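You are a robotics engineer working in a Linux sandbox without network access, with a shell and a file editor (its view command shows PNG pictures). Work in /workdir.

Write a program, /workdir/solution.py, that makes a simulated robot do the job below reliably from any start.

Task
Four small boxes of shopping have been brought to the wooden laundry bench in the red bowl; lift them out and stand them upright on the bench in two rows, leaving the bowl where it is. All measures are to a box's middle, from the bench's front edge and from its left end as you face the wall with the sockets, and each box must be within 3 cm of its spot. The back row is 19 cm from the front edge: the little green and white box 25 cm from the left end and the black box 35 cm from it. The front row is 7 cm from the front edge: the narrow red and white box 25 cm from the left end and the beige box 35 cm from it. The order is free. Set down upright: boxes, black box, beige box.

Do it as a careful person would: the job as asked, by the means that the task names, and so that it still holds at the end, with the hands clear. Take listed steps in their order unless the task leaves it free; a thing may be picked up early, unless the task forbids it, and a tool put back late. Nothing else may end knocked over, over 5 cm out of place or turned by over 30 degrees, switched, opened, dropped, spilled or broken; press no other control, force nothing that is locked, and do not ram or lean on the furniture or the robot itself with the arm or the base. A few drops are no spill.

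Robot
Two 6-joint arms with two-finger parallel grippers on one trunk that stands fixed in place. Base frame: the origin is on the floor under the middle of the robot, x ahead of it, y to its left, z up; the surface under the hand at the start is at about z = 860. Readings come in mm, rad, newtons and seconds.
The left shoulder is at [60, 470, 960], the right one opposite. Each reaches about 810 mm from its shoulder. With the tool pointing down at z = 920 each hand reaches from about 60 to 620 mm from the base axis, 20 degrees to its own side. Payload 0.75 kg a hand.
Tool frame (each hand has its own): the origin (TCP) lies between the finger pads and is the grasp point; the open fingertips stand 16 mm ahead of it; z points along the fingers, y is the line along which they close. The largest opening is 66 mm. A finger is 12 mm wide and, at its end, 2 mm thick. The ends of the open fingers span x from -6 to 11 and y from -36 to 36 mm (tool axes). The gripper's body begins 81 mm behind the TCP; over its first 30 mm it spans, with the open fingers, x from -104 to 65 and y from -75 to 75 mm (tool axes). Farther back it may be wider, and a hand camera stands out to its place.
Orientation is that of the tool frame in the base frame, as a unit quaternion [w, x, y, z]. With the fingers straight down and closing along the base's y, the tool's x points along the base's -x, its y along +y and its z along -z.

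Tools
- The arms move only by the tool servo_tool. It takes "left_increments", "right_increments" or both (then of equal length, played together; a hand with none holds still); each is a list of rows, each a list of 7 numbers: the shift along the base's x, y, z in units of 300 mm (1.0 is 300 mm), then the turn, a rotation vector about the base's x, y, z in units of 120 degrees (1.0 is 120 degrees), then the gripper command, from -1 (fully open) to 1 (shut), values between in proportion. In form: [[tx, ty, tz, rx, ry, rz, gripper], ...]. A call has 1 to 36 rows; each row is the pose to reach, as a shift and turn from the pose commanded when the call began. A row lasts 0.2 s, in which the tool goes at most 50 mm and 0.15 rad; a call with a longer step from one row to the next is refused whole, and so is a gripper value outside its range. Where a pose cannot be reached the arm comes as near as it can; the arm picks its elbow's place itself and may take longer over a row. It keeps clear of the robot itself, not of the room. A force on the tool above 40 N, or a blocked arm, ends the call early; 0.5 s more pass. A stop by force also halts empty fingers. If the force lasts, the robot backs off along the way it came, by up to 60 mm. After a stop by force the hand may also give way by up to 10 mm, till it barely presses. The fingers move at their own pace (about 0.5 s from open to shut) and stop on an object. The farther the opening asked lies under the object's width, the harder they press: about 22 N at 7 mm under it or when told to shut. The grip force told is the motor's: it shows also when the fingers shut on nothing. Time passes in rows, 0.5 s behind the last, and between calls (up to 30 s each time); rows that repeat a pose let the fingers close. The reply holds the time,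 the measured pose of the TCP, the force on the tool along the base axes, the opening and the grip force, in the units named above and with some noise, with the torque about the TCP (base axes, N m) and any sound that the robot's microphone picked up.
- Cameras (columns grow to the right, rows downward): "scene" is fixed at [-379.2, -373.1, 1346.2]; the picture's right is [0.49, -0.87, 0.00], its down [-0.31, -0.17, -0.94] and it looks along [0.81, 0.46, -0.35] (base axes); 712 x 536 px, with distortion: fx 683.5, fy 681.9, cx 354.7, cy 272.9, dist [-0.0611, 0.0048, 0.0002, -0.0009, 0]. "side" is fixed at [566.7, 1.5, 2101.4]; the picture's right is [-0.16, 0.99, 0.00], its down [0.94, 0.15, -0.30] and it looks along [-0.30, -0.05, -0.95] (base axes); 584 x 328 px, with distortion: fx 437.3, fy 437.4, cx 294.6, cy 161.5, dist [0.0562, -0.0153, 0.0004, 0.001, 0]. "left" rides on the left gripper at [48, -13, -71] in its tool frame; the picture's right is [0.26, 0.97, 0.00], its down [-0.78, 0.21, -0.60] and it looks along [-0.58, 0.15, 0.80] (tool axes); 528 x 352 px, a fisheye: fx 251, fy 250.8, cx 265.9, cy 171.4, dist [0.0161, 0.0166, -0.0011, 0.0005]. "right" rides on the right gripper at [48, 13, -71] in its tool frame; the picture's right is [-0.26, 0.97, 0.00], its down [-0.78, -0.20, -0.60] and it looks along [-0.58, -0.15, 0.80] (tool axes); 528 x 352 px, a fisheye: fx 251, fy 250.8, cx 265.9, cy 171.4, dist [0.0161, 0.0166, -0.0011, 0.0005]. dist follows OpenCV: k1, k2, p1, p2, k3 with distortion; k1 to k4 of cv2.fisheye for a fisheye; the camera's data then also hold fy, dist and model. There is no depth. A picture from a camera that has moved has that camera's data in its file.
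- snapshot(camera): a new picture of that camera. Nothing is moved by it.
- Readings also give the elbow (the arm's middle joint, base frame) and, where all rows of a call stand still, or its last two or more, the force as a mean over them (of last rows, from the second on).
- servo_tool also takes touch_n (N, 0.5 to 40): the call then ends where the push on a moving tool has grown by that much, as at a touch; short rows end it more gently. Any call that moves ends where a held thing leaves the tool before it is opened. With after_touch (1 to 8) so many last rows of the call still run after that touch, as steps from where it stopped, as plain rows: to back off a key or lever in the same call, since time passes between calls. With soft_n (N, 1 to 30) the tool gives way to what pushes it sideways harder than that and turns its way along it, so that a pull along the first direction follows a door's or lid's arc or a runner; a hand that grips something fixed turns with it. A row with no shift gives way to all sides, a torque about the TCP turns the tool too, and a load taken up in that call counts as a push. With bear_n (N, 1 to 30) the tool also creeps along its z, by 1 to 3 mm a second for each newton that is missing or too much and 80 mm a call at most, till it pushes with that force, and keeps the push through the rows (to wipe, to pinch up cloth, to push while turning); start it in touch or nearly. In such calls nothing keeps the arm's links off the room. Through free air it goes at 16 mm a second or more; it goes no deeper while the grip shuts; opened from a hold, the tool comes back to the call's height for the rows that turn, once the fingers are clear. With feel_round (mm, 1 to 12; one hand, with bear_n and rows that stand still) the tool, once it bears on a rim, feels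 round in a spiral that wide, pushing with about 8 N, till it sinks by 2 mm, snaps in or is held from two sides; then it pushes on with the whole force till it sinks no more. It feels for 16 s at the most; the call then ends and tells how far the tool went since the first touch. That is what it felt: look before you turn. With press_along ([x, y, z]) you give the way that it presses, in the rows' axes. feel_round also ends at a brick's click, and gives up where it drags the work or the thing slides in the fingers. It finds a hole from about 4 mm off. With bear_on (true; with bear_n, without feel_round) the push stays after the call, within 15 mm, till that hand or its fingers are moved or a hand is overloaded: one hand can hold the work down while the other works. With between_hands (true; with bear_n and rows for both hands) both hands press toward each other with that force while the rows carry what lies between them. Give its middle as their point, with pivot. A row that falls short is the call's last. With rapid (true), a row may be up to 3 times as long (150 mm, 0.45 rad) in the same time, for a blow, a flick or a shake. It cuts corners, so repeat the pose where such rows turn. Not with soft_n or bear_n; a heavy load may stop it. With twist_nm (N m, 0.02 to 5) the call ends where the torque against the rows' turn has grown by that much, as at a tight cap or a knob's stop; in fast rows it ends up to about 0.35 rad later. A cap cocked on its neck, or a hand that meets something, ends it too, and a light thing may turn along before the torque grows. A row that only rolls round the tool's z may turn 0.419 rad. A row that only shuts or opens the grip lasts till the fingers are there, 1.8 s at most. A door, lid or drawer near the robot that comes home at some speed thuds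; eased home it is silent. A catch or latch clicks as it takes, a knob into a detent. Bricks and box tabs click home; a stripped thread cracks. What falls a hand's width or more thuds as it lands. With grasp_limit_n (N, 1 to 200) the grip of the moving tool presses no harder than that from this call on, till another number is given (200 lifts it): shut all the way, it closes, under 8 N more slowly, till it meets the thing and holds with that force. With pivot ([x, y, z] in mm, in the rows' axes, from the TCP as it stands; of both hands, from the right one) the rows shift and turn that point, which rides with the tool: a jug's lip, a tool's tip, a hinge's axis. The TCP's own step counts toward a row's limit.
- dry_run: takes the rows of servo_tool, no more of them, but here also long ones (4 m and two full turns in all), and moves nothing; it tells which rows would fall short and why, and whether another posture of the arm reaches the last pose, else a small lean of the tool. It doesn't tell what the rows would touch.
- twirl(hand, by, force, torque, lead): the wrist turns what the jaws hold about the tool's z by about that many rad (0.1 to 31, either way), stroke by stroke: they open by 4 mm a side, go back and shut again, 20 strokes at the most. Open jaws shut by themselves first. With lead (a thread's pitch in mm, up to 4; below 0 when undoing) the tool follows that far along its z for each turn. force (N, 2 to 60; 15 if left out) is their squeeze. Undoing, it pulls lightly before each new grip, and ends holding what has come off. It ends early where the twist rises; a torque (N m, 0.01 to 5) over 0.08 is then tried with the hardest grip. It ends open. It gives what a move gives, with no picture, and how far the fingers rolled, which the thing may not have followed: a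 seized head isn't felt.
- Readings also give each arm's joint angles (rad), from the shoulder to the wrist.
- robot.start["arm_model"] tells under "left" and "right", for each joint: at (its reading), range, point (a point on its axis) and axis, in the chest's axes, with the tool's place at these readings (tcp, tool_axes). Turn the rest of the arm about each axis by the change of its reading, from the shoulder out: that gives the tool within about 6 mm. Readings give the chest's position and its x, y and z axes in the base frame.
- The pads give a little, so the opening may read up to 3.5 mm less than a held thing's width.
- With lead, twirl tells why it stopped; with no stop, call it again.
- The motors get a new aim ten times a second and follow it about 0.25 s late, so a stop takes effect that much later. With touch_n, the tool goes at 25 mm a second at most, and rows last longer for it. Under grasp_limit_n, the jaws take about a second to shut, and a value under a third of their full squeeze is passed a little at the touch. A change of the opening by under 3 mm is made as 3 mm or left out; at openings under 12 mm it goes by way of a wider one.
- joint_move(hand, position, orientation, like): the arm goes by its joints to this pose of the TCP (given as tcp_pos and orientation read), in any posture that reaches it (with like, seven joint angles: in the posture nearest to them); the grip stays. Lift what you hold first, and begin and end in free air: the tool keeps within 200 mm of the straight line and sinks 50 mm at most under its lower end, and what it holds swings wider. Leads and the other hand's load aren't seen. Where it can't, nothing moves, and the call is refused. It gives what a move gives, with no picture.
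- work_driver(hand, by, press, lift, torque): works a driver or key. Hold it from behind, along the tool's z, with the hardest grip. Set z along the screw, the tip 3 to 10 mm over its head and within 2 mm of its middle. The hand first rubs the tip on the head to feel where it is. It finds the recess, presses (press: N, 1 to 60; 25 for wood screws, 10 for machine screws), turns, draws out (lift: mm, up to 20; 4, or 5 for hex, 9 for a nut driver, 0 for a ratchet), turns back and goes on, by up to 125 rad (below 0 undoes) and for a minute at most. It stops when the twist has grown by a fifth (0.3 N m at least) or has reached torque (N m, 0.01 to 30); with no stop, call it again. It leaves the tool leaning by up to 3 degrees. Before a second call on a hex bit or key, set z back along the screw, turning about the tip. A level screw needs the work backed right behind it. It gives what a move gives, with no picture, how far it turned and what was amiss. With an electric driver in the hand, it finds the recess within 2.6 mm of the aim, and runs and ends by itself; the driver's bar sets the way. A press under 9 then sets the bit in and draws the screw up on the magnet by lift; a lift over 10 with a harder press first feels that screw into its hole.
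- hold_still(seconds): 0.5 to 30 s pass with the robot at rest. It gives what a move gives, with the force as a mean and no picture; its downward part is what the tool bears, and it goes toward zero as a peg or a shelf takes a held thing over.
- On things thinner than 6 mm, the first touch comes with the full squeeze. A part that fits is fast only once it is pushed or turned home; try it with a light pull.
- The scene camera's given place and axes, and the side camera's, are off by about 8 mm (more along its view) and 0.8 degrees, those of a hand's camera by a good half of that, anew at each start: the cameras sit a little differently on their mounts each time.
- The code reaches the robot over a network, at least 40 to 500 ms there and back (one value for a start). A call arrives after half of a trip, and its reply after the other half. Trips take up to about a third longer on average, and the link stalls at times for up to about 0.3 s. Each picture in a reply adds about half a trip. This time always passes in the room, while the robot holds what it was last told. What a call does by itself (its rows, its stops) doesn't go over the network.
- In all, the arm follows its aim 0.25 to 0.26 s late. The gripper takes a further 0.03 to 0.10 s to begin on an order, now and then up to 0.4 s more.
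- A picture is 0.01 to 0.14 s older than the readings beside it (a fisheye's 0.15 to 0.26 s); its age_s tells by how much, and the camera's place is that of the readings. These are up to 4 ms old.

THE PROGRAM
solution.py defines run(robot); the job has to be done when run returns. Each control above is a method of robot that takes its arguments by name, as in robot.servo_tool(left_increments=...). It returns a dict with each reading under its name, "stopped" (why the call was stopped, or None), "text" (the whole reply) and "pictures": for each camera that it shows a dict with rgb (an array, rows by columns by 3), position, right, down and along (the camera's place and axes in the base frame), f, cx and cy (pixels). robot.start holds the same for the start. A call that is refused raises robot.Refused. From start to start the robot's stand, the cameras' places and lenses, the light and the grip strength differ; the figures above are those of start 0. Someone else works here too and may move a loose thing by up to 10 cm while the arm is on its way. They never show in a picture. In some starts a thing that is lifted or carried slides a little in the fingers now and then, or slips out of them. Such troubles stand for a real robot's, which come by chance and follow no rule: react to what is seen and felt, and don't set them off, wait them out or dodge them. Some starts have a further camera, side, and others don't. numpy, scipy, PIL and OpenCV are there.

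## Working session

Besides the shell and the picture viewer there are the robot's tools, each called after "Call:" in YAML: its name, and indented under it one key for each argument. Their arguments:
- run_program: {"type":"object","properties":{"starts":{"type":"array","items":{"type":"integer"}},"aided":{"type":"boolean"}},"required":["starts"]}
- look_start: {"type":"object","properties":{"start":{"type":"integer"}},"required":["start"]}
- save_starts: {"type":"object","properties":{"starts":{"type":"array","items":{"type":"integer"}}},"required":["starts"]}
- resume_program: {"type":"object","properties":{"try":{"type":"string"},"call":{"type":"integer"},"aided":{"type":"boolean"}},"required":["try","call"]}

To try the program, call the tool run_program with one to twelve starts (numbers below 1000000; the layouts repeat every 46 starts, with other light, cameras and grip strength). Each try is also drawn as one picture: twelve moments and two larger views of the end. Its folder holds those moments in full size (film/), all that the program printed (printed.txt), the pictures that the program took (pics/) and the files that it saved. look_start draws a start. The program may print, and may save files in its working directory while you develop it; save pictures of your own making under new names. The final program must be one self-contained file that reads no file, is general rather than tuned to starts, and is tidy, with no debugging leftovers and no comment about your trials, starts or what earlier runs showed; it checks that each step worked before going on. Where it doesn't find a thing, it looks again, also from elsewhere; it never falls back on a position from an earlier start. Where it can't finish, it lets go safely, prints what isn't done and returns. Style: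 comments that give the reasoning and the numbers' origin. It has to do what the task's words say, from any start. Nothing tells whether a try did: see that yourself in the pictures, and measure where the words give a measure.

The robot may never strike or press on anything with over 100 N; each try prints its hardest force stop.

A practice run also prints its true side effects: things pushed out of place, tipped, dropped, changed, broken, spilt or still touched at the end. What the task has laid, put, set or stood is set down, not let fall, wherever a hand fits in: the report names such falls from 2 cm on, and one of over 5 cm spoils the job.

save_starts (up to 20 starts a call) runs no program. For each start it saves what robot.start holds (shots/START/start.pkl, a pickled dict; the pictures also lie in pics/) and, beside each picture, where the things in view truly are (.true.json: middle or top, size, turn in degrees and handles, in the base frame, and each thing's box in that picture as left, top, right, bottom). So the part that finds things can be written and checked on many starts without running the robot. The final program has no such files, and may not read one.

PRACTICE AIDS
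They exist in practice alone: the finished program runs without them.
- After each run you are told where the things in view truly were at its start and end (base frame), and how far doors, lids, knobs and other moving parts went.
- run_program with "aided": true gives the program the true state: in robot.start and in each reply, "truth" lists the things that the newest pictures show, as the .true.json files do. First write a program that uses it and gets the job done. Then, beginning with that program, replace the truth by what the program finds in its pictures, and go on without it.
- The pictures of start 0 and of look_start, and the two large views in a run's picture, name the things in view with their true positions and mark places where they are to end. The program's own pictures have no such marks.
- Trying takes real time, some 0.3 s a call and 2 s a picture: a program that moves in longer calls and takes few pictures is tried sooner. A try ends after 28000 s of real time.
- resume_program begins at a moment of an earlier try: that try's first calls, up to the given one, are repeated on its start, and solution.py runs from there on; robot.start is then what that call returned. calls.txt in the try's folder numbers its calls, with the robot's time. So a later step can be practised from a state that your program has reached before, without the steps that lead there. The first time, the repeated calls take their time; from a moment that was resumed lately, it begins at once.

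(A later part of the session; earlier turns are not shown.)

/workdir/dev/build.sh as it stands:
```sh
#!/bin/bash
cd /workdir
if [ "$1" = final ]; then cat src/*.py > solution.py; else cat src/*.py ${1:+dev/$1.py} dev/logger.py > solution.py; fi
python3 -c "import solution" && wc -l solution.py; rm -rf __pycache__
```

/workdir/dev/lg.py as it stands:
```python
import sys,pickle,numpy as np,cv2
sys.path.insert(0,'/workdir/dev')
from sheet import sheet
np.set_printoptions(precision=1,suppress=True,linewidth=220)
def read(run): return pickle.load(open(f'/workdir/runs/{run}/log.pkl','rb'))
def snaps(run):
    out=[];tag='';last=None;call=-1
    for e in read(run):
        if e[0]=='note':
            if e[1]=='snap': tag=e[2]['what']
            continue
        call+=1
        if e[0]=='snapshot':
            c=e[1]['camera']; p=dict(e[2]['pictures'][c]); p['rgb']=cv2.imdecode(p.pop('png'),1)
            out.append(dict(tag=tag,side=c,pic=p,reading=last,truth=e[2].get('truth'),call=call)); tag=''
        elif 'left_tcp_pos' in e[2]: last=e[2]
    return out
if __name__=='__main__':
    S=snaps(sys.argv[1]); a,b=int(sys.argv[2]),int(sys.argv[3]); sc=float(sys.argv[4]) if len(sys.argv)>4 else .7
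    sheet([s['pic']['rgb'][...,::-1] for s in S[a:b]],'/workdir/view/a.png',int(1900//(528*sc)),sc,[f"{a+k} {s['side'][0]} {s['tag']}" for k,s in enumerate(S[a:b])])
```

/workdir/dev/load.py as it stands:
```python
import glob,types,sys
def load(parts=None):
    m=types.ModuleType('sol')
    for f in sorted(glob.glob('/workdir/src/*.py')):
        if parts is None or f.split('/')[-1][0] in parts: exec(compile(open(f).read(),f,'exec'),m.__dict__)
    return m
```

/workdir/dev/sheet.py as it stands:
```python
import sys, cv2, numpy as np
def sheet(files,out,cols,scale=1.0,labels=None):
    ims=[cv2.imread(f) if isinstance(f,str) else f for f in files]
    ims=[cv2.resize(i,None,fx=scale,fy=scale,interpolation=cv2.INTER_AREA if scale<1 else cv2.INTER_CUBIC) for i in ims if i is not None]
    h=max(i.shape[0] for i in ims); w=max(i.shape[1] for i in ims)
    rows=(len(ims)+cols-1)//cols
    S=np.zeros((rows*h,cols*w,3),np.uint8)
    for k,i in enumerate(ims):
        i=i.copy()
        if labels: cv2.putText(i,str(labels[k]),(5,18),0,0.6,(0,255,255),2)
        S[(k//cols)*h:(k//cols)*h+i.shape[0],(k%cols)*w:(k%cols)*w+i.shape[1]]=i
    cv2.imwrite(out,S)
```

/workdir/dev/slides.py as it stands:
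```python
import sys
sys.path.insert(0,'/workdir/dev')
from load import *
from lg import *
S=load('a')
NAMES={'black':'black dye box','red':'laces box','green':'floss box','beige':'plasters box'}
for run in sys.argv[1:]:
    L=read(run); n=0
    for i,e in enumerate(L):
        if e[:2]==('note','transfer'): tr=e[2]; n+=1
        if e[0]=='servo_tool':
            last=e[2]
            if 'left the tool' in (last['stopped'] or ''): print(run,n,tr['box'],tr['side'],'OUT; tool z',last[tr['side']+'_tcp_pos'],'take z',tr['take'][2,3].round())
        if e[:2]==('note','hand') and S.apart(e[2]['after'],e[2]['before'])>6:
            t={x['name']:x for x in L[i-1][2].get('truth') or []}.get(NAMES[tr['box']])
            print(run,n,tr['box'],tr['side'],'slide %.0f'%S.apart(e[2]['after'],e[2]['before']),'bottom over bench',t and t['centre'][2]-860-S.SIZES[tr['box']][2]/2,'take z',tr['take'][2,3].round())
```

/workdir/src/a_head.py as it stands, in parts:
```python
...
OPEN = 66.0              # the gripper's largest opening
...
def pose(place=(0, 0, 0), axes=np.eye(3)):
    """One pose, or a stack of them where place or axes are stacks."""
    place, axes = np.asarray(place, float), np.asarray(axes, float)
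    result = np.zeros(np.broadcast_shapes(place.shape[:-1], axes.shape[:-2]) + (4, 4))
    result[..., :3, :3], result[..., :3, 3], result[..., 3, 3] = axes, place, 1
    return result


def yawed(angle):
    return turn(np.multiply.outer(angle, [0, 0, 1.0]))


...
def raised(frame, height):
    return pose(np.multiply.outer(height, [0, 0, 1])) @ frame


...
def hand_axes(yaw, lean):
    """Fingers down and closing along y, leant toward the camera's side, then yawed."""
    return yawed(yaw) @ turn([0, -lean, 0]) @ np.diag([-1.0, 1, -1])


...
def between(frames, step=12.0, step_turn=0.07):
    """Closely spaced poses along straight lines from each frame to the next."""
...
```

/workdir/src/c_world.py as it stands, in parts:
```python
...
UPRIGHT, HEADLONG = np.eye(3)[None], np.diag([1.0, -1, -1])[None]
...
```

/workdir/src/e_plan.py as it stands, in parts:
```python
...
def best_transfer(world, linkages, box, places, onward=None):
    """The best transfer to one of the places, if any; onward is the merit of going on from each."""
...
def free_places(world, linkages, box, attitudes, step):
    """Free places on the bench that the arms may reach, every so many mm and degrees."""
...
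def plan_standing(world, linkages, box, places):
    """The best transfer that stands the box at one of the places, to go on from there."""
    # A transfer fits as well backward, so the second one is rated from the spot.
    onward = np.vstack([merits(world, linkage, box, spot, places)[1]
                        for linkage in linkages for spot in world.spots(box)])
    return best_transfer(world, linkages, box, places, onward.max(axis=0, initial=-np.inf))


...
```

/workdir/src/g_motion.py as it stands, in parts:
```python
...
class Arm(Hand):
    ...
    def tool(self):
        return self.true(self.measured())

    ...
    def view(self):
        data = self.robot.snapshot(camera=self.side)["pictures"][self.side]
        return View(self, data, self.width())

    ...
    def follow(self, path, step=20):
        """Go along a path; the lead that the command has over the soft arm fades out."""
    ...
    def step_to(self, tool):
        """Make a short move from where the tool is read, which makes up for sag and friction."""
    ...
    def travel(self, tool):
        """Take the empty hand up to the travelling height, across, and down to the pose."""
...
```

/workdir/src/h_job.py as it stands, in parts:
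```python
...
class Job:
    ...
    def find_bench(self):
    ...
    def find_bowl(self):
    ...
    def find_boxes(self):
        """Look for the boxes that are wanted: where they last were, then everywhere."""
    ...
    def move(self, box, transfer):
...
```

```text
truly, parts that move: laundry bench left top drawer slides from 0 (shut) to 390 (open) mm: 0 at the start, 0 to 0 on the way, 0 at the end; bathroom door handle turns from 0 (shut) to 40 (open) degrees: -0 at the start, -0 to -0 on the way, -0 at the end; bathroom door turns from 0 (shut) to 100 (open) degrees: 92 at the start, 92 to 92 on the way, 92 at the end; door latch bolt slides from 0 (shut) to 9 (open) mm: -0 at the start, -0 to -0 on the way, -0 at the end; ultraviolet steriliser start button slides from 0 (shut) to 3 (open) mm: -0 at the start, -0 to -0 on the way, -0 at the end; electric toothbrush head turns from 0 (shut) to 360 (open) degrees: -0 at the start, -0 to -0 on the way, -0 at the end; ultrasonic cleaner start button slides from 0 (shut) to 3 (open) mm: -0 at the start, -0 to -0 on the way, -0 at the end
Trying again: a box slipped out of the right hand.
All four boxes stand on their spots.

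start 113: the program ran to its end; ended at 462 s after 174 calls; force stops 0; side effects: none; picture: runs/012_start113/film.png
truly, at the start (base frame, mm): laces box middle [315.0, -160.0, 924.0], turned -90.0 degrees; laundry bench top [441.0, -570.0, 860.0], turned -90.0 degrees; floss box middle [405.0, -160.0, 899.0], turned -90.0 degrees; black dye box middle [405.0, -250.0, 914.0], turned -90.0 degrees; plasters box middle [315.0, -250.0, 914.0], turned -90.0 degrees; washing up bowl middle [360.0, -250.0, 935.0], turned 0.0 degrees; mouth guard middle [529.0, -220.0, 865.0], turned -90.0 degrees; rechargeable battery middle [580.0, -400.0, 885.0], turned -90.0 degrees; comb middle [520.0, -30.0, 862.0], turned -90.0 degrees; rechargeable battery middle [565.0, -440.0, 885.0], turned -90.0 degrees; toothbrush middle [620.0, -243.0, 869.0], turned 180.0 degrees; folded glasses middle [570.0, 190.0, 881.0], turned -90.0 degrees; rechargeable battery middle [580.0, -480.0, 885.0], turned -90.0 degrees; ultraviolet steriliser start button middle [707.0, -240.0, 900.0], slid to -0.0 (shut 0.0, open 3.0); wristwatch middle [620.0, 20.0, 865.0], turned -90.0 degrees; laundry bench left top drawer middle [399.0, 25.0, 659.0], slid to 0.0 (shut 0.0, open 390.0)
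truly, at the end (base frame, mm): laces box middle [271.0, 80.0, 920.0], turned 179.0 degrees; laundry bench top [441.0, -570.0, 860.0], turned -90.0 degrees; floss box middle [392.0, 79.0, 895.0], turned 90.0 degrees; black dye box middle [390.0, -20.0, 910.0], turned -91.0 degrees; plasters box middle [273.0, -24.0, 910.0], turned -90.0 degrees; washing up bowl middle [360.0, -250.0, 935.0], turned 0.0 degrees; rechargeable battery middle [565.0, -440.0, 885.0], turned -90.0 degrees; rechargeable battery middle [580.0, -400.0, 885.0], turned -90.0 degrees; rechargeable battery middle [580.0, -480.0, 885.0], turned -90.0 degrees; comb middle [520.0, -30.0, 862.0], turned -90.0 degrees; mouth guard middle [529.0, -220.0, 865.0], turned -90.0 degrees; folded glasses middle [570.0, 190.0, 881.0], turned -90.0 degrees; handkerchief middle [554.0, -615.0, 861.0], its own corners [[469.0, -526.0, 862.0], [465.0, -689.0, 862.0], [629.0, -699.0, 861.0], [634.0, -534.0, 862.0]], 100% lying open; toothbrush middle [620.0, -243.0, 869.0], turned 180.0 degrees; wristwatch middle [620.0, 20.0, 865.0], turned -90.0 degrees; electric toothbrush head middle [675.0, -675.0, 1065.0], turned to -0.0 degrees (shut 0.0, open 360.0)
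truly, parts that move: ultraviolet steriliser start button slides from 0 (shut) to 3 (open) mm: -0 at the start, -0 to -0 on the way, -0 at the end; laundry bench left top drawer slides from 0 (shut) to 390 (open) mm: 0 at the start, 0 to 0 on the way, 0 at the end; bathroom door handle turns from 0 (shut) to 40 (open) degrees: -0 at the start, -0 to -0 on the way, -0 at the end; door latch bolt slides from 0 (shut) to 9 (open) mm: -0 at the start, -0 to -0 on the way, -0 at the end; bathroom door turns from 0 (shut) to 100 (open) degrees: 92 at the start, 92 to 92 on the way, 92 at the end; ultrasonic cleaner start button slides from 0 (shut) to 3 (open) mm: -0 at the start, -0 to -0 on the way, -0 at the end; electric toothbrush head turns from 0 (shut) to 360 (open) degrees: -0 at the start, -0 to -0 on the way, -0 at the end
All four boxes stand on their spots.

start 114: the program ran to its end; ended at 583 s after 221 calls; force stops 0; side effects: none; picture: runs/012_start114/film.png
truly, at the start (base frame, mm): laces box middle [315.0, -60.0, 924.0], turned -90.0 degrees; laundry bench top [441.0, -470.0, 860.0], turned -90.0 degrees; floss box middle [405.0, -60.0, 899.0], turned -90.0 degrees; black dye box middle [405.0, -150.0, 914.0], turned -90.0 degrees; plasters box middle [315.0, -150.0, 914.0], turned -90.0 degrees; washing up bowl middle [360.0, -150.0, 935.0], turned 0.0 degrees; comb middle [520.0, 70.0, 862.0], turned -90.0 degrees; folded glasses middle [570.0, 290.0, 881.0], turned -90.0 degrees; wristwatch middle [620.0, 120.0, 865.0], turned -90.0 degrees; toothbrush middle [620.0, -142.0, 869.0], turned -180.0 degrees; rechargeable battery middle [580.0, -300.0, 885.0], turned -90.0 degrees; rechargeable battery middle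 [565.0, -340.0, 885.0], turned -90.0 degrees; ultrasonic cleaner start button middle [712.0, 200.0, 915.0], slid to -0.0 (shut 0.0, open 3.0); sponge middle [642.0, 371.0, 876.0]
truly, at the end (base frame, mm): laces box middle [274.0, 181.0, 920.0], turned -89.0 degrees; laundry bench top [441.0, -470.0, 860.0], turned -90.0 degrees; floss box middle [392.0, 177.0, 895.0], turned 91.0 degrees; black dye box middle [391.0, 80.0, 910.0], turned -89.0 degrees; plasters box middle [273.0, 78.0, 910.0], turned -90.0 degrees; washing up bowl middle [360.0, -150.0, 935.0], turned 0.0 degrees; comb middle [520.0, 70.0, 862.0], turned -90.0 degrees; rechargeable battery middle [565.0, -340.0, 885.0], turned -90.0 degrees; rechargeable battery middle [580.0, -380.0, 885.0], turned -90.0 degrees; handkerchief middle [554.0, -515.0, 861.0], its own corners [[469.0, -426.0, 862.0], [465.0, -589.0, 862.0], [629.0, -599.0, 861.0], [634.0, -434.0, 862.0]], 100% lying open; folded glasses middle [570.0, 290.0, 881.0], turned -90.0 degrees; rechargeable battery middle [580.0, -300.0, 885.0], turned -90.0 degrees; wristwatch middle [620.0, 120.0, 865.0], turned -90.0 degrees; electric toothbrush head middle [676.0, -575.0, 1065.0], turned to -0.0 degrees (shut 0.0, open 360.0); electric toothbrush middle [685.0, -575.0, 965.0], turned -90.0 degrees; ultrasonic cleaner start button middle [712.0, 200.0, 915.0], slid to -0.0 (shut 0.0, open 3.0)
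truly, parts that move: ultrasonic cleaner start button slides from 0 (shut) to 3 (open) mm: -0 at the start, -0 to -0 on the way, -0 at the end; bathroom door handle turns from 0 (shut) to 40 (open) degrees: -0 at the start, -0 to -0 on the way, -0 at the end; ultraviolet steriliser start button slides from 0 (shut) to 3 (open) mm: -0 at the start, -0 to -0 on the way, -0 at the end; battery charger contact lid turns from 0 (shut) to 160 (open) degrees: -0 at the start, -0 to -0 on the way, -0 at the end; bathroom door turns from 0 (shut) to 100 (open) degrees: 92 at the start, 92 to 92 on the way, 92 at the end; laundry bench left top drawer slides from 0 (shut) to 390 (open) mm: 0 at the start, 0 to 0 on the way, 0 at the end; ultraviolet steriliser lid turns from 0 (shut) to 100 (open) degrees: -0 at the start, -0 to -0 on the way, -0 at the end; electric toothbrush head turns from 0 (shut) to 360 (open) degrees: -0 at the start, -0 to -0 on the way, -0 at the end
All four boxes stand on their spots.

start 115: the program ran to its end; ended at 1574 s after 639 calls; force stops 0; side effects: plasters box tipped; floss box tipped; picture: runs/012_start115/film.png
truly, at the start (base frame, mm): laces box middle [315.0, -110.0, 924.0], turned -90.0 degrees; laundry bench top [441.0, -520.0, 860.0], turned -90.0 degrees; floss box middle [405.0, -110.0, 899.0], turned -90.0 degrees; black dye box middle [405.0, -200.0, 914.0], turned -90.0 degrees; plasters box middle [315.0, -200.0, 914.0], turned -90.0 degrees; washing up bowl middle [360.0, -200.0, 935.0], turned 0.0 degrees; comb middle [520.0, 20.0, 862.0], turned -90.0 degrees; folded glasses middle [570.0, 240.0, 881.0], turned -90.0 degrees; wristwatch middle [620.0, 70.0, 865.0], turned -90.0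 degrees; laundry bench left top drawer middle [399.0, 75.0, 659.0], slid to 0.0 (shut 0.0, open 390.0); rechargeable battery middle [565.0, -390.0, 885.0], turned -90.0 degrees
truly, at the end (base frame, mm): laces box middle [267.0, 127.0, 920.0], turned -90.0 degrees; laundry bench top [441.0, -520.0, 860.0], turned -90.0 degrees; floss box middle [277.0, 300.0, 872.0], turned 120.0 degrees; black dye box middle [391.0, 26.0, 910.0], turned -90.0 degrees; plasters box middle [360.0, 120.0, 875.0], turned -40.0 degrees; folded glasses middle [570.0, 240.0, 881.0], turned -90.0 degrees; washing up bowl middle [360.0, -200.0, 935.0], turned 0.0 degrees; sponge middle [643.0, 321.0, 876.0]; rechargeable battery middle [565.0, -390.0, 885.0], turned -90.0 degrees; rechargeable battery middle [580.0, -430.0, 885.0], turned -90.0 degrees; rechargeable battery middle [580.0, -350.0, 885.0], turned -90.0 degrees; comb middle [520.0, 20.0, 862.0], turned -90.0 degrees; handkerchief middle [554.0, -565.0, 861.0], its own corners [[469.0, -476.0, 862.0], [465.0, -639.0, 862.0], [629.0, -649.0, 861.0], [634.0, -484.0, 862.0]], 100% lying open; laundry bench left top drawer middle [399.0, 75.0, 659.0], slid to 0.0 (shut 0.0, open 390.0); bathroom door handle middle [240.0, 709.0, 1009.0], turned to -0.0 degrees (shut 0.0, open 40.0); electric toothbrush head middle [675.0, -625.0, 1065.0], turned to -0.0 degrees (shut 0.0, open 360.0)
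truly, parts that move: laundry bench left top drawer slides from 0 (shut) to 390 (open) mm: 0 at the start, 0 to 0 on the way, 0 at the end; bathroom door handle turns from 0 (shut) to 40 (open) degrees: -0 at the start, -0 to -0 on the way, -0 at the end; door latch bolt slides from 0 (shut) to 9 (open) mm: -0 at the start, -0 to -0 on the way, -0 at the end; bathroom door turns from 0 (shut) to 100 (open) degrees: 92 at the start, 92 to 92 on the way, 92 at the end; ultraviolet steriliser start button slides from 0 (shut) to 3 (open) mm: -0 at the start, -0 to -0 on the way, -0 at the end; electric toothbrush head turns from 0 (shut) to 360 (open) degrees: -0 at the start, -0 to -0 on the way, -0 at the end; ultrasonic cleaner start button slides from 0 (shut) to 3 (open) mm: -0 at the start, -0 to -0 on the way, -0 at the end; ultraviolet steriliser lid turns from 0 (shut) to 100 (open) degrees: -0 at the start, -0 to -0 on the way, -0 at the end
Trying again: a box slipped out of the right hand.
Trying again: the green box is not where it was.
Trying again: a box slipped out of the left hand.
Not done (too many tries). Not on its spot: the green box, the beige box.

start 116: the program ran to its end; ended at 354 s after 160 calls; force stops 0; side effects: none; picture: runs/012_start116/film.png
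truly, at the start (base frame, mm): laces box middle [315.0, -160.0, 924.0], turned -90.0 degrees; floss box middle [405.0, -160.0, 899.0], turned -90.0 degrees; black dye box middle [405.0, -250.0, 914.0], turned -90.0 degrees; plasters box middle [315.0, -250.0, 914.0], turned -90.0 degrees; washing up bowl middle [360.0, -250.0, 935.0], turned 0.0 degrees; comb middle [520.0, -30.0, 862.0], turned -90.0 degrees; folded glasses middle [570.0, 190.0, 881.0], turned -90.0 degrees; wristwatch middle [620.0, 20.0, 865.0], turned -90.0 degrees; toothbrush middle [620.0, -243.0, 869.0], turned 180.0 degrees; rechargeable battery middle [565.0, -440.0, 885.0], turned -90.0 degrees; laundry bench left top drawer middle [399.0, 25.0, 659.0], slid to 0.0 (shut 0.0, open 390.0)
truly, at the end (base frame, mm): laces box middle [271.0, 71.0, 920.0], turned 179.0 degrees; laundry bench top [441.0, -570.0, 860.0], turned -90.0 degrees; floss box middle [392.0, 76.0, 895.0], turned -89.0 degrees; black dye box middle [390.0, -30.0, 910.0], turned -91.0 degrees; plasters box middle [271.0, -22.0, 910.0], turned -90.0 degrees; washing up bowl middle [360.0, -250.0, 935.0], turned 0.0 degrees; rechargeable battery middle [565.0, -440.0, 885.0], turned -90.0 degrees; rechargeable battery middle [580.0, -480.0, 885.0], turned -90.0 degrees; comb middle [520.0, -30.0, 862.0], turned -90.0 degrees; handkerchief middle [554.0, -615.0, 861.0], its own corners [[469.0, -526.0, 862.0], [465.0, -689.0, 862.0], [629.0, -699.0, 861.0], [634.0, -534.0, 862.0]], 100% lying open; folded glasses middle [570.0, 190.0, 881.0], turned -90.0 degrees; toothbrush middle [620.0, -243.0, 869.0], turned 180.0 degrees; wristwatch middle [620.0, 20.0, 865.0], turned -90.0 degrees
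truly, parts that move: laundry bench left top drawer slides from 0 (shut) to 390 (open) mm: 0 at the start, 0 to 0 on the way, 0 at the end; bathroom door handle turns from 0 (shut) to 40 (open) degrees: -0 at the start, -0 to -0 on the way, -0 at the end; door latch bolt slides from 0 (shut) to 9 (open) mm: -0 at the start, -0 to -0 on the way, -0 at the end; bathroom door turns from 0 (shut) to 100 (open) degrees: 92 at the start, 92 to 92 on the way, 92 at the end; ultraviolet steriliser start button slides from 0 (shut) to 3 (open) mm: -0 at the start, -0 to -0 on the way, -0 at the end; ultraviolet steriliser lid turns from 0 (shut) to 100 (open) degrees: -0 at the start, -0 to -0 on the way, -0 at the end; battery charger contact lid turns from 0 (shut) to 160 (open) degrees: -0 at the start, -0 to -0 on the way, -0 at the end; ultrasonic cleaner start button slides from 0 (shut) to 3 (open) mm: -0 at the start, -0 to -0 on the way, -0 at the end
Trying again: the black box is not where it was.
All four boxes stand on their spots.

start 117: the program ran to its end; ended at 523 s after 222 calls; force stops 0; side effects: none; picture: runs/012_start117/film.png
truly, at the start (base frame, mm): laces box middle [315.0, -60.0, 924.0], turned -90.0 degrees; laundry bench top [441.0, -470.0, 860.0], turned -90.0 degrees; floss box middle [405.0, -60.0, 899.0], turned -90.0 degrees; black dye box middle [405.0, -150.0, 914.0], turned -90.0 degrees; plasters box middle [315.0, -150.0, 914.0], turned -90.0 degrees; washing up bowl middle [360.0, -150.0, 935.0], turned 0.0 degrees; comb middle [520.0, 70.0, 862.0], turned -90.0 degrees; folded glasses middle [570.0, 290.0, 881.0], turned -90.0 degrees; wristwatch middle [620.0, 120.0, 865.0], turned -90.0 degrees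; rechargeable battery middle [580.0, -300.0, 885.0], turned -90.0 degrees; toothbrush middle [620.0, -142.0, 869.0], turned -180.0 degrees; ultrasonic cleaner start button middle [712.0, 200.0, 915.0], slid to -0.0 (shut 0.0, open 3.0); sponge middle [642.0, 371.0, 876.0]
truly, at the end (base frame, mm): laces box middle [271.0, 182.0, 920.0], turned 179.0 degrees; laundry bench top [441.0, -470.0, 860.0], turned -90.0 degrees; floss box middle [391.0, 176.0, 895.0], turned 90.0 degrees; black dye box middle [392.0, 78.0, 910.0], turned -90.0 degrees; plasters box middle [269.0, 78.0, 910.0], turned -89.0 degrees; washing up bowl middle [360.0, -150.0, 935.0], turned 0.0 degrees; comb middle [520.0, 70.0, 862.0], turned -90.0 degrees; rechargeable battery middle [565.0, -340.0, 885.0], turned -90.0 degrees; rechargeable battery middle [580.0, -380.0, 885.0], turned -90.0 degrees; handkerchief middle [554.0, -515.0, 861.0], its own corners [[469.0, -426.0, 862.0], [465.0, -589.0, 862.0], [629.0, -599.0, 861.0], [634.0, -434.0, 862.0]], 100% lying open; folded glasses middle [570.0, 290.0, 881.0], turned -90.0 degrees; rechargeable battery middle [580.0, -300.0, 885.0], turned -90.0 degrees; electric toothbrush head middle [676.0, -575.0, 1065.0], turned to -0.0 degrees (shut 0.0, open 360.0); wristwatch middle [620.0, 120.0, 865.0], turned -90.0 degrees; electric toothbrush middle [685.0, -575.0, 965.0], turned -90.0 degrees; ultrasonic cleaner start button middle [712.0, 200.0, 915.0], slid to -0.0 (shut 0.0, open 3.0)
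truly, parts that move: ultrasonic cleaner start button slides from 0 (shut) to 3 (open) mm: -0 at the start, -0 to -0 on the way, -0 at the end; bathroom door handle turns from 0 (shut) to 40 (open) degrees: -0 at the start, -0 to -0 on the way, -0 at the end; bathroom door turns from 0 (shut) to 100 (open) degrees: 92 at the start, 92 to 92 on the way, 92 at the end; ultraviolet steriliser start button slides from 0 (shut) to 3 (open) mm: -0 at the start, -0 to -0 on the way, -0 at the end; battery charger contact lid turns from 0 (shut) to 160 (open) degrees: -0 at the start, -0 to -0 on the way, -0 at the end; ultraviolet steriliser lid turns from 0 (shut) to 100 (open) degrees: -0 at the start, -0 to -0 on the way, -0 at the end; electric toothbrush head turns from 0 (shut) to 360 (open) degrees: -0 at the start, -0 to -0 on the way, -0 at the end; ultrasonic cleaner lid turns from 0 (shut) to 100 (open) degrees: -0 at the start, -0 to -0 on the way, -0 at the end
All four boxes stand on their spots.
```

```bash
cd /workdir; export OMP_NUM_THREADS=1; for s in 115; do echo == $s; python3 dev/show.py 012_start$s txrH | cut -c1-170; done; for s in 106 112 116; do echo == $s; python3 dev/show.py 012_start$s txrH | cut -c1-170; done; python3 dev/slides.py 011_start10{0,1,2,3,4,5} 012_start1{06,07,08,09,10,11,12,13,14,15,16,17}
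```

```text
== 115
[18] t=40 black right room 16 [ 408. -197.  938.] y90 l5 -> [262.  54. 934.] y90 l5
[42] t=106 black left room 22 [261.  57. 923.] y-90 l15 -> [393.  31. 923.] y-90 l15
  #19 hand w48.8 change [ 7.1  0.  31.  -0.  -2.7  0.1] tilt 2
[65] t=150 black left room 22 [256.  63. 923.] y-89 l15 -> [393.  31. 923.] y-90 l15
  #26 hand w49.0 change [14.5 -0.  47.6  0.   0.3  0.2] tilt 2
[88] t=184 red right room 14 [ 319. -109.  953.] y91 l30 -> [272. 131. 949.] y90 l30
  #32 hand w49.2 change [13.4 -0.4 30.4  0.3 -1.3 -0.3] tilt 2
[113] t=234 red left room 22 [289.  62. 936.] y-30 l15 -> [272. 132. 936.] y0 l15
[138] t=279 green right room 11 [ 408. -107.  908.] y90 l25 -> [248.   1. 904.] y-60 l25
[163] t=335 green left room 20 [248.   0. 912.] y-60 l25 -> [393. 132. 912.] y-90 l25
[188] t=385 beige right room 15 [ 320. -198.  938.] y-90 l-0 -> [274.  31. 934.] y-90 l-0
   !! call 205 stopped in row 7 (right hand): the held thing left the tool; the commanded pose is now the 
   !! call 205 ['heard: thud']
   ** [205] ('a box slipped out of the right hand',)
      recover green true None tilt None high None err  up [-1.  0.  0.] votes [0.0, 0.55, 0.38]
      recover beige true None tilt None high None err  up [-1.  0.  0.] votes [0.14, 0.6, 0.55]
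[214] t=447 black left room 22 [389.  31. 923.] y-90 l15 -> [337. 301. 923.] y-90 l15
[237] t=514 black left room 6 [338. 301. 923.] y-90 l15 -> [394.  32. 923.] y-90 l15
[260] t=579 green left room 7 [444. 134. 880.] y-16 l20 -> [262. 322. 880.] y30 l20
      recover green true None tilt None high None err  up [-1.  0.  0.] votes [0.47, 0.49, 0.49]
[289] t=634 green left room 14 [288. 337. 880.] y30 l-10 -> [290. 249. 880.] y30 l-10
  #92 hand w48.8 change [-3.7  0.1 14.9 -0.1 -5.8  0.2] tilt 85
      recover green true None tilt None high None err  up [-1.  0.  0.] votes [0.46, 0.47, 0.49]
[318] t=710 green left room 14 [287. 337. 880.] y30 l-10 -> [289. 280. 880.] y30 l-10
      recover green true None tilt None high None err  up [-1.  0.  0.] votes [0.45, 0.48, 0.45]
[347] t=784 green left room 14 [289. 279. 880.] y30 l-10 -> [289. 250. 880.] y30 l-10
   ** [354] ('the green box is not where it was',)
      recover green true None tilt None high None err  up [-1.  0.  0.] votes [0.43, 0.51, 0.53]
[362] t=841 green left room 14 [277. 228. 880.] y30 l-10 -> [289. 250. 880.] y30 l-10
      recover green true None tilt None high None err  up [-1.  0.  0.] votes [0.45, 0.53, 0.44]
[391] t=915 green left room 14 [290. 249. 880.] y30 l-10 -> [289. 250. 880.] y30 l-10
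   !! call 404 stopped in row 6 (left hand): the held thing left the tool; the commanded pose is now the  
   ** [404] ('a box slipped out of the left hand',)
      recover green true None tilt None high None err  up [-1.  0.  0.] votes [0.46, 0.5, 0.42]
[412] t=983 green left room 14 [285. 258. 880.] y20 l-10 -> [289. 310. 880.] y30 l-10
      recover green true None tilt None high None err  up [-1.  0.  0.] votes [0.46, 0.5, 0.43]
[441] t=1058 green left room 14 [290. 310. 880.] y31 l-10 -> [289. 310. 880.] y30 l-10
      recover green true None tilt None high None err  up [-1.  0.  0.] votes [0.46, 0.47, 0.45]
[470] t=1132 green left room 14 [289. 310. 880.] y31 l-10 -> [289. 280. 880.] y30 l-10
      recover green true None tilt None high None err  up [-1.  0.  0.] votes [0.46, 0.49, 0.43]
[499] t=1207 green left room 14 [289. 279. 880.] y31 l-10 -> [289. 250. 880.] y30 l-10
      recover green true None tilt None high None err  up [-1.  0.  0.] votes [0.46, 0.52, 0.45]
[528] t=1281 green left room 14 [292. 250. 880.] y31 l-10 -> [289. 310. 880.] y30 l-10
      recover green true None tilt None high None err  up [-1.  0.  0.] votes [0.46, 0.5, 0.46]
[557] t=1355 green left room 14 [290. 310. 880.] y31 l-10 -> [289. 310. 880.] y30 l-10
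  #185 hand w48.8 change [ -2.6   0.1  14.2   0.1 -15.6   0.1] tilt 76
      recover green true None tilt None high None err  up [-1.  0.  0.] votes [0.46, 0.47, 0.44]
[586] t=1431 green left room 14 [291. 310. 880.] y-150 l-10 -> [289. 280. 880.] y-150 l-10
      recover green true None tilt None high None err  up [-1.  0.  0.] votes [0.46, 0.47, 0.46]
[616] t=1510 green left room 14 [289. 278. 880.] y30 l-10 -> [289. 310. 880.] y30 l-10
   ** [639] ('too many tries',)
end t=1574 calls 639 pictures 208
== 106
[18] t=49 black right room 16 [ 402. -191.  938.] y90 l5 -> [246.  59. 934.] y89 l5
[42] t=122 black left room 22 [251.  59. 923.] y-91 l15 -> [386.  32. 923.] y-91 l15
[67] t=180 red right room 14 [ 311. -108.  953.] y90 l30 -> [265. 133. 949.] y90 l30
[93] t=242 green right room 15 [ 401. -107.  908.] y90 l25 -> [240.   3. 904.] y-30 l25
  #33 hand w24.1 change [ 16.5  -0.2  40.5  -0.  -13.4  -0.2] tilt 13
   !! call 110 stopped in row 10 (right hand): the held thing left the tool; the commanded pose is now th 
   !! call 110 ['heard: thud']
   ** [110] ('a box slipped out of the right hand',)
      recover green true None tilt None high None err  up [-1.  0.  0.] votes [0.5, 0.35, 0.0]
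[119] t=325 red left room 22 [267. 131. 936.] y180 l15 -> [362. 303. 936.] y-180 l15
[142] t=399 green left room 7 [331.  80. 880.] y27 l30 -> [257. 114. 880.] y30 l30
  #49 hand w48.6 change [ 9.7  0.1 18.8 -0.  20.7  0.2] tilt 70
      recover green true None tilt None high None err  up [-1.  0.  0.] votes [0.35, 0.58, 0.47]
[174] t=478 green left room 7 [283. 124. 880.] y-150 l40 -> [380. 131. 909.] y180 l-50
      recover green true None tilt None high None err  up [0. 0. 1.] votes [0.5, 0.0, 0.14]
[204] t=550 beige right room 15 [ 313. -199.  938.] y-90 l-0 -> [267.  31. 934.] y-90 l-0
[229] t=611 red left room 22 [364. 302. 936.] y-89 l15 -> [268. 131. 936.] y-90 l15
end t=678 calls 258 pictures 81
== 112
[18] t=46 black right room 16 [ 408. -197.  938.] y90 l5 -> [248.  57. 934.] y90 l5
   !! call 31 stopped in row 12 (right hand): the held thing left the tool; the commanded pose is now th 
   ** [31] ('a box slipped out of the right hand',)
      recover black true None tilt None high None err  up [0. 0. 1.] votes [0.38, 0.0, -0.02]
[38] t=115 black right room 9 [ 398. -199.  938.] y91 l-0 -> [263.  44. 934.] y90 l-0
[62] t=187 black left room 22 [261.  43. 923.] y-90 l15 -> [392.  30. 923.] y-90 l15
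[87] t=242 red right room 22 [ 319. -110.  940.] y90 l10 -> [248.  62. 936.] y60 l10
[112] t=327 red left room 22 [248.  61. 936.] y-30 l15 -> [273. 131. 936.] y-90 l15
[137] t=383 green right room 14 [ 409. -110.  908.] y90 l25 -> [249.   0. 904.] y-30 l25
  #48 hand w24.0 change [ 3.  -0.2  7.8 -0.3 -1.3 -0. ] tilt 4
[162] t=447 green left room 20 [249.  -0. 904.] y-30 l35 -> [394. 129. 904.] y-90 l35
[187] t=503 beige right room 15 [ 319. -201.  938.] y-90 l-0 -> [275.  30. 934.] y-90 l-0
  #62 hand w29.1 change [-3.1 -0.1  9.6 -0.1 -0.4  0. ] tilt 2
end t=577 calls 218 pictures 66
== 116
[18] t=44 black right room 16 [ 405. -245.  938.] y-89 l-0 -> [388. -26. 934.] y-89 l-0
   ** [22] ('the black box is not where it was',)
      recover black true None tilt None high None err  up [0. 0. 1.] votes [1.01, 0.0, 0.0]
[30] t=70 black right room 16 [ 402. -246.  938.] y-88 l-0 -> [387. -28. 934.] y-90 l-0
[54] t=119 red right room 14 [ 311. -159.  953.] y91 l30 -> [268.  72. 949.] y1 l30
[79] t=165 green right room 9 [ 400. -158.  908.] y90 l25 -> [393.  96. 904.] y60 l25
[104] t=236 green left room 22 [393.  99. 904.] y-120 l15 -> [388.  76. 904.] y-90 l15
[130] t=288 beige right room 15 [ 311. -249.  927.] y90 l-10 -> [268. -21. 923.] y90 l-10
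end t=354 calls 160 pictures 50
011_start101 4 green left slide 16 bottom over bench None take z 904.0
011_start104 2 red right OUT; tool z [315.3, -157.7, 1066.7] take z 953.0
012_start106 4 green right slide 44 bottom over bench None take z 908.0
012_start106 4 green right OUT; tool z [280.5, 63.3, 1066.3] take z 908.0
012_start106 6 green left slide 21 bottom over bench None take z 880.0
012_start111 1 black right slide 6 bottom over bench None take z 927.0
012_start111 7 beige right slide 17 bottom over bench None take z 938.0
012_start112 1 black right OUT; tool z [405.4, -201.1, 1052.8] take z 938.0
012_start112 6 green right slide 8 bottom over bench None take z 908.0
012_start112 8 beige right slide 10 bottom over bench None take z 938.0
012_start114 1 black right slide 32 bottom over bench None take z 927.0
012_start114 3 red right slide 9 bottom over bench None take z 953.0
012_start114 5 green right slide 6 bottom over bench None take z 908.0
012_start115 2 black left slide 32 bottom over bench None take z 923.0
012_start115 3 black left slide 50 bottom over bench None take z 923.0
012_start115 4 red right slide 33 bottom over bench None take z 953.0
012_start115 8 beige right OUT; tool z [273.2, 19.3, 1078.4] take z 938.0
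012_start115 12 green left slide 15 bottom over bench None take z 880.0
012_start115 16 green left OUT; tool z [282.9, 251.0, 921.0] take z 880.0
012_start115 22 green left slide 14 bottom over bench None take z 880.0
```

```bash
cd /workdir && export OMP_NUM_THREADS=1; python3 dev/show.py 012_start115 p 62-67 1.1; python3 - <<'E'
import pickle,numpy as np
st=pickle.load(open('/workdir/shots/0/start.pkl','rb'))
print(np.round(st['arm_model']['left']['range'],2).tolist())
E
python3 dev/show.py 012_start116 l | sed -n 7,14p | cut -c1-200; python3 dev/show.py 012_start116 p 8-13 1.1 >/dev/null; mv view/a.png view/b.png; python3 dev/show.py 012_start115 p 62-67 1.1
```

```text
[[-3.05, 3.05], [-1.82, 1.22], [0.0, 0.0], [0.03, 3.11], [-3.05, 3.05], [-1.83, 2.2], [-3.05, 3.05]]
  #6 r find_bowl<work: bowl[ 359. -245.] black[ 403. -242.] red[ 308. -160.] green[ 397. -153.] beige[ 314. -248.]  
  #7 r find_bowl<work: bowl[ 360. -246.] bench[193. 321.] black[ 405. -245.] red[ 314. -158.] green[ 403. -156.] beige[ 316. -247.]  
  #8 r check_way<reach_for: bowl[ 359. -247.] black[ 404. -246.] red[ 313. -159.] beige[ 314. -247.]  
  #9 r check_way<reach_for: red[ 313. -158.] beige[ 314. -247.] ?black:40,q0.44,l0.9,d1 
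  #10 r survey<find_boxes: bowl[ 358. -247.] green[ 402. -157.] beige[ 314. -248.]  ['black']
  #11 r survey<find_boxes: bowl[ 358. -247.] red[ 312. -159.] green[ 402. -157.] beige[ 313. -248.]  ['black']
  #12 r survey<find_boxes: bowl[ 357. -247.] bench[195. 321.] beige[ 313. -248.]  ['black']
  #13 r check_way<reach_for: bowl[ 357. -247.] black[ 402. -247.] red[ 312. -159.] beige[ 313. -248.]  
```

View /workdir/view/a.png

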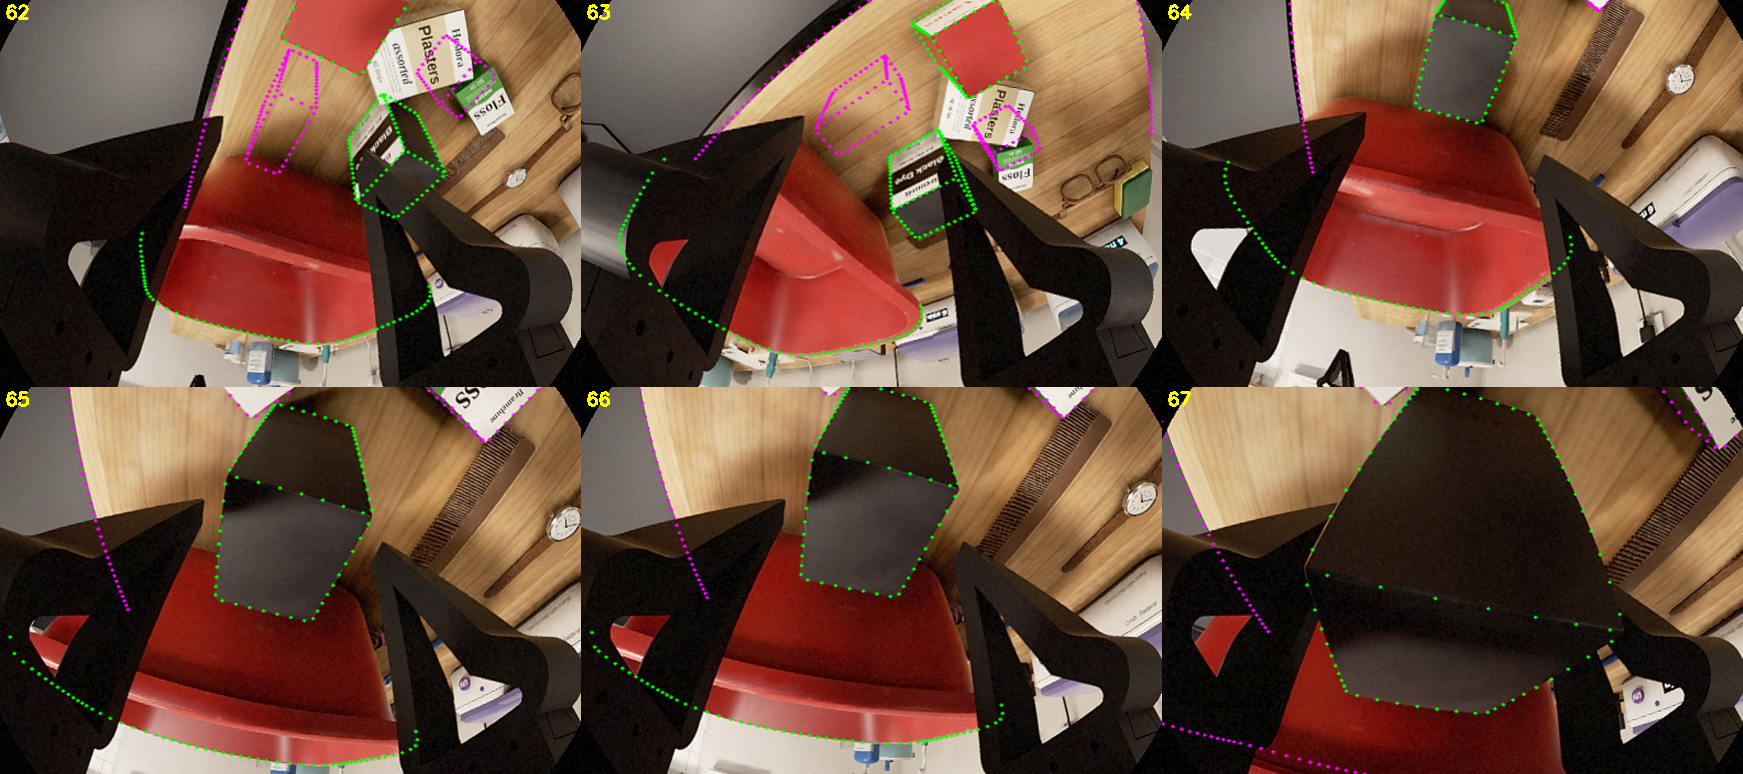

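View /workdir/view/b.png

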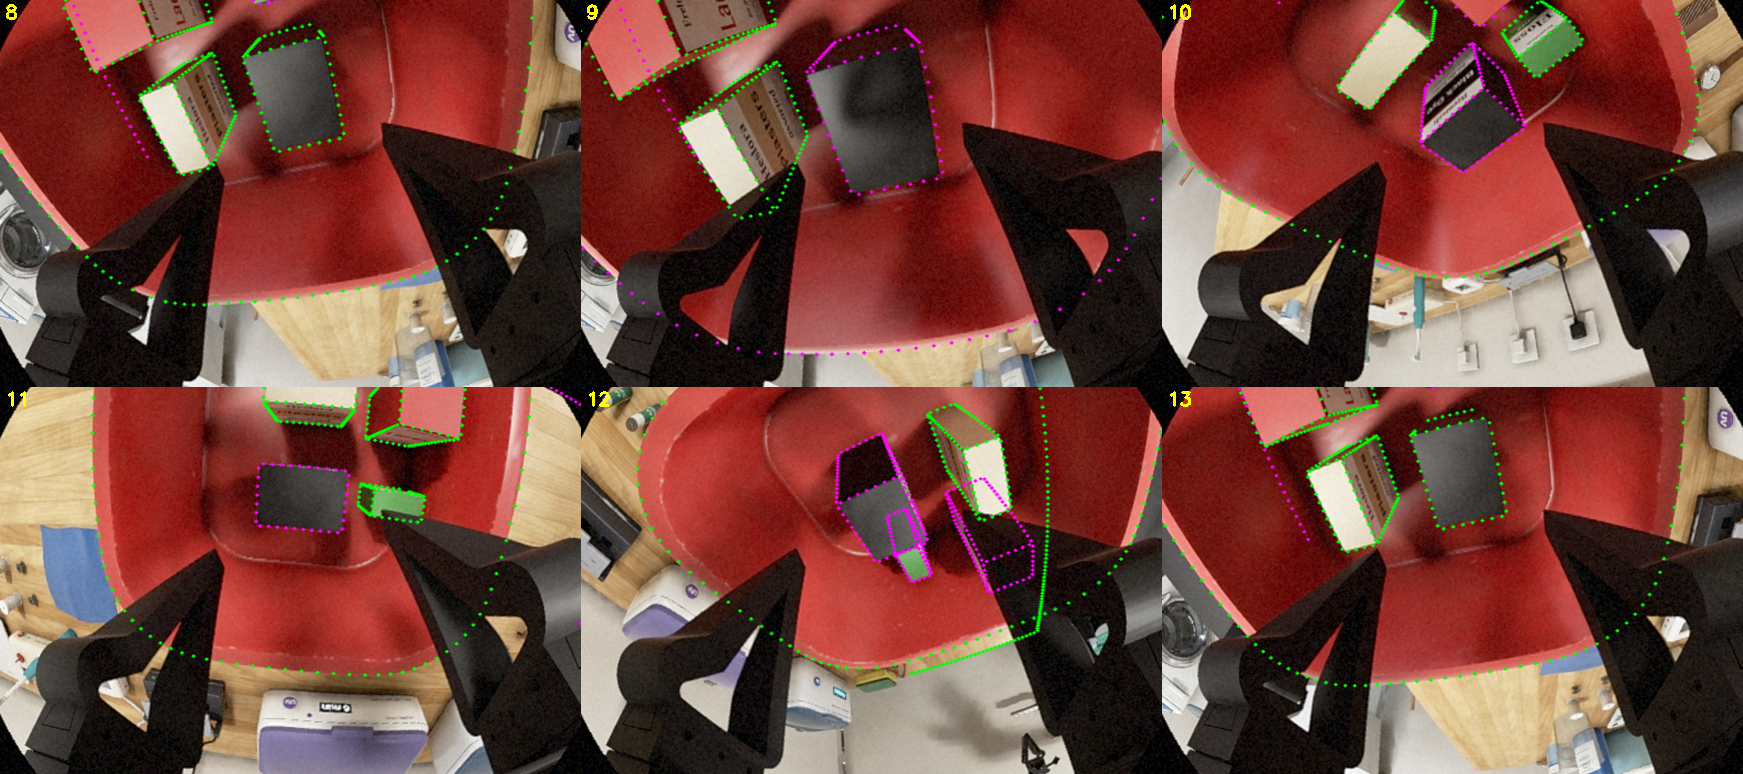

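```bash
cd /workdir && python3 - <<'E'
import sys,glob,collections
sys.path.insert(0,'dev')
from lg import *
Q=collections.defaultdict(list)
for r in sorted(glob.glob('runs/01[12]_*')):
    run=r.split('/')[1]; box=None
    for e in read(run):
        if e[:2]==('note','transfer'): box=e[2]['box']; side=e[2]['side']
        if e[:2]==('note','look') and e[2]['where'].startswith(('check_way','reach_for','set_down')):
            for x in e[2]['sight']:
                if x[0]==box: Q[box,side,e[2]['where'].split('<')[0]].append((round(x[2],2),x[1],round(x[3],1),run[-3:]))
for k in sorted(Q): 
    v=sorted(x for x in Q[k] if x[1]>=16); print(k,len(Q[k]),len(v),'median',v[len(v)//2][0] if v else '',v[:5])
E
```

```text
('beige', 'left', 'check_way') 18 18 median 0.81 [(0.74, 27, 0.9, '117'), (0.76, 26, 0.9, '102'), (0.76, 27, 0.9, '117'), (0.77, 27, 0.9, '102'), (0.78, 27, 0.9, '102')]
('beige', 'left', 'reach_for') 6 6 median 0.74 [(0.63, 22, 0.9, '111'), (0.64, 21, 0.9, '102'), (0.7, 24, 0.8, '108'), (0.74, 23, 0.9, '114'), (0.76, 22, 0.9, '117')]
('beige', 'left', 'set_down') 6 6 median 0.78 [(0.69, 26, 0.9, '117'), (0.72, 27, 0.9, '102'), (0.76, 27, 0.9, '114'), (0.78, 23, 0.9, '105'), (0.79, 27, 0.9, '108')]
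('beige', 'right', 'check_way') 54 54 median 0.82 [(0.67, 28, 0.7, '112'), (0.71, 31, 0.8, '106'), (0.72, 29, 0.8, '103'), (0.72, 29, 0.9, '107'), (0.73, 31, 0.9, '100')]
('beige', 'right', 'reach_for') 18 18 median 0.74 [(0.69, 25, 0.8, '107'), (0.69, 30, 0.8, '117'), (0.7, 30, 0.9, '108'), (0.71, 20, 0.6, '110'), (0.73, 21, 0.5, '113')]
('beige', 'right', 'set_down') 17 17 median 0.71 [(0.63, 28, 0.6, '112'), (0.64, 36, 0.9, '117'), (0.65, 35, 0.9, '102'), (0.65, 36, 0.9, '105'), (0.67, 29, 0.9, '100')]
('black', 'left', 'check_way') 51 51 median 0.79 [(0.75, 33, 0.9, '109'), (0.75, 35, 0.9, '105'), (0.75, 36, 0.9, '115'), (0.75, 38, 0.9, '109'), (0.75, 46, 0.9, '114')]
('black', 'left', 'reach_for') 17 17 median 0.73 [(0.7, 22, 0.5, '109'), (0.7, 28, 0.9, '117'), (0.7, 31, 0.9, '115'), (0.7, 31, 0.9, '115'), (0.7, 34, 0.9, '102')]
('black', 'left', 'set_down') 17 17 median 0.8 [(0.74, 45, 0.9, '109'), (0.76, 43, 0.9, '110'), (0.76, 44, 0.9, '115'), (0.77, 45, 0.9, '115'), (0.78, 44, 0.9, '102')]
('black', 'right', 'check_way') 59 59 median 0.71 [(0.44, 40, 0.9, '116'), (0.58, 43, 0.9, '106'), (0.58, 43, 0.9, '109'), (0.59, 45, 0.9, '109'), (0.6, 44, 0.9, '115')]
('black', 'right', 'reach_for') 19 19 median 0.76 [(0.51, 38, 0.9, '109'), (0.54, 36, 0.9, '116'), (0.56, 35, 0.9, '104'), (0.58, 36, 0.9, '107'), (0.58, 36, 0.9, '113')]
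('black', 'right', 'set_down') 18 18 median 0.86 [(0.72, 37, 0.9, '104'), (0.72, 37, 0.9, '107'), (0.74, 38, 0.9, '116'), (0.74, 39, 0.8, '113'), (0.75, 43, 0.9, '109')]
('green', 'left', 'check_way') 99 92 median 0.79 [(0.04, 32, 0.1, '115'), (0.64, 30, 0.9, '116'), (0.69, 19, 0.9, '117'), (0.69, 30, 0.9, '109'), (0.69, 31, 0.9, '110')]
('green', 'left', 'reach_for') 32 32 median 0.76 [(0.66, 24, 0.5, '109'), (0.67, 27, 0.5, '110'), (0.68, 20, 0.8, '115'), (0.69, 25, 0.9, '117'), (0.71, 36, 0.8, '115')]
('green', 'left', 'set_down') 31 31 median 0.79 [(0.44, 32, 0.6, '104'), (0.73, 33, 0.9, '109'), (0.74, 31, 0.9, '110'), (0.74, 36, 0.9, '106'), (0.76, 32, 0.9, '100')]
('green', 'right', 'check_way') 54 54 median 0.82 [(0.75, 32, 0.9, '113'), (0.76, 32, 0.9, '104'), (0.77, 33, 0.9, '106'), (0.78, 31, 0.9, '105'), (0.78, 32, 0.8, '116')]
('green', 'right', 'reach_for') 18 18 median 0.8 [(0.76, 29, 0.5, '103'), (0.77, 27, 0.7, '113'), (0.77, 29, 0.4, '114'), (0.77, 31, 0.5, '107'), (0.78, 29, 0.5, '115')]
('green', 'right', 'set_down') 17 17 median 0.75 [(0.68, 33, 0.9, '114'), (0.72, 32, 0.9, '104'), (0.73, 32, 0.7, '110'), (0.74, 31, 0.9, '117'), (0.74, 32, 0.9, '103')]
('red', 'left', 'check_way') 36 36 median 0.72 [(0.61, 44, 0.9, '100'), (0.62, 39, 0.9, '106'), (0.62, 44, 0.7, '102'), (0.63, 42, 0.6, '105'), (0.66, 44, 0.9, '110')]
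('red', 'left', 'reach_for') 12 12 median 0.78 [(0.7, 36, 0.5, '106'), (0.71, 31, 0.5, '117'), (0.74, 27, 0.5, '110'), (0.74, 33, 0.5, '102'), (0.75, 33, 0.5, '115')]
('red', 'left', 'set_down') 12 12 median 0.72 [(0.54, 44, 0.9, '106'), (0.58, 43, 0.9, '117'), (0.65, 44, 0.9, '112'), (0.66, 44, 0.9, '100'), (0.66, 44, 0.9, '102')]
('red', 'right', 'check_way') 57 57 median 0.78 [(0.68, 34, 0.9, '113'), (0.69, 34, 0.9, '104'), (0.69, 34, 0.9, '104'), (0.7, 35, 0.9, '116'), (0.71, 33, 0.9, '113')]
('red', 'right', 'reach_for') 19 17 median 0.81 [(0.74, 30, 0.5, '110'), (0.76, 33, 0.9, '112'), (0.78, 19, 0.5, '105'), (0.79, 21, 0.5, '113'), (0.8, 18, 0.5, '103')]
('red', 'right', 'set_down') 18 18 median 0.83 [(0.78, 46, 0.9, '104'), (0.79, 42, 0.9, '110'), (0.79, 50, 0.9, '107'), (0.8, 45, 0.9, '101'), (0.81, 50, 0.9, '116')]
```

```bash
cd /workdir && cp -r src src_old5 && cat > dev/exp1.py <<'E'


# ---- development: lay one box flat on the bare end of the bench
def run(robot):
    job=Job(robot); w=job.world; job.find_bench(); job.find_bowl(); job.find_boxes()
    L=[a.linkage for a in job.arms]; B={b.name:b for b in w.boxes}
    d=w.bowl.frame[1,3]+250
    box=B['black' if d>75 else 'beige']
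    job.move(box,plan_standing(w,L,box,free_places(w,L,box,UPRIGHT,30)))
    job.find_boxes()
    target=w.bench.frame@pose((140,-230,50),yawed(np.array([np.pi/2,-np.pi/2])))
    job.move(box,best_transfer(w,L[:1],box,target))
    job.find_boxes()
    arm=job.left; c=box.frame[:3,3].copy()
    arm.opening=2
    T=pose(c+[0,-60,45],hand_axes(np.pi/2*0,0.1))
    arm.travel(raised(T,80)); arm.follow(between([arm.tool(),T])[1:]); arm.step_to(T)
    arm.follow(between([arm.tool(),pose([0,85,0])@T],5)[1:],5)
    arm.opening=OPEN
    arm.travel(raised(T,120)); arm.view()
E
dev/build.sh exp1
```

```text
1660 solution.py
```

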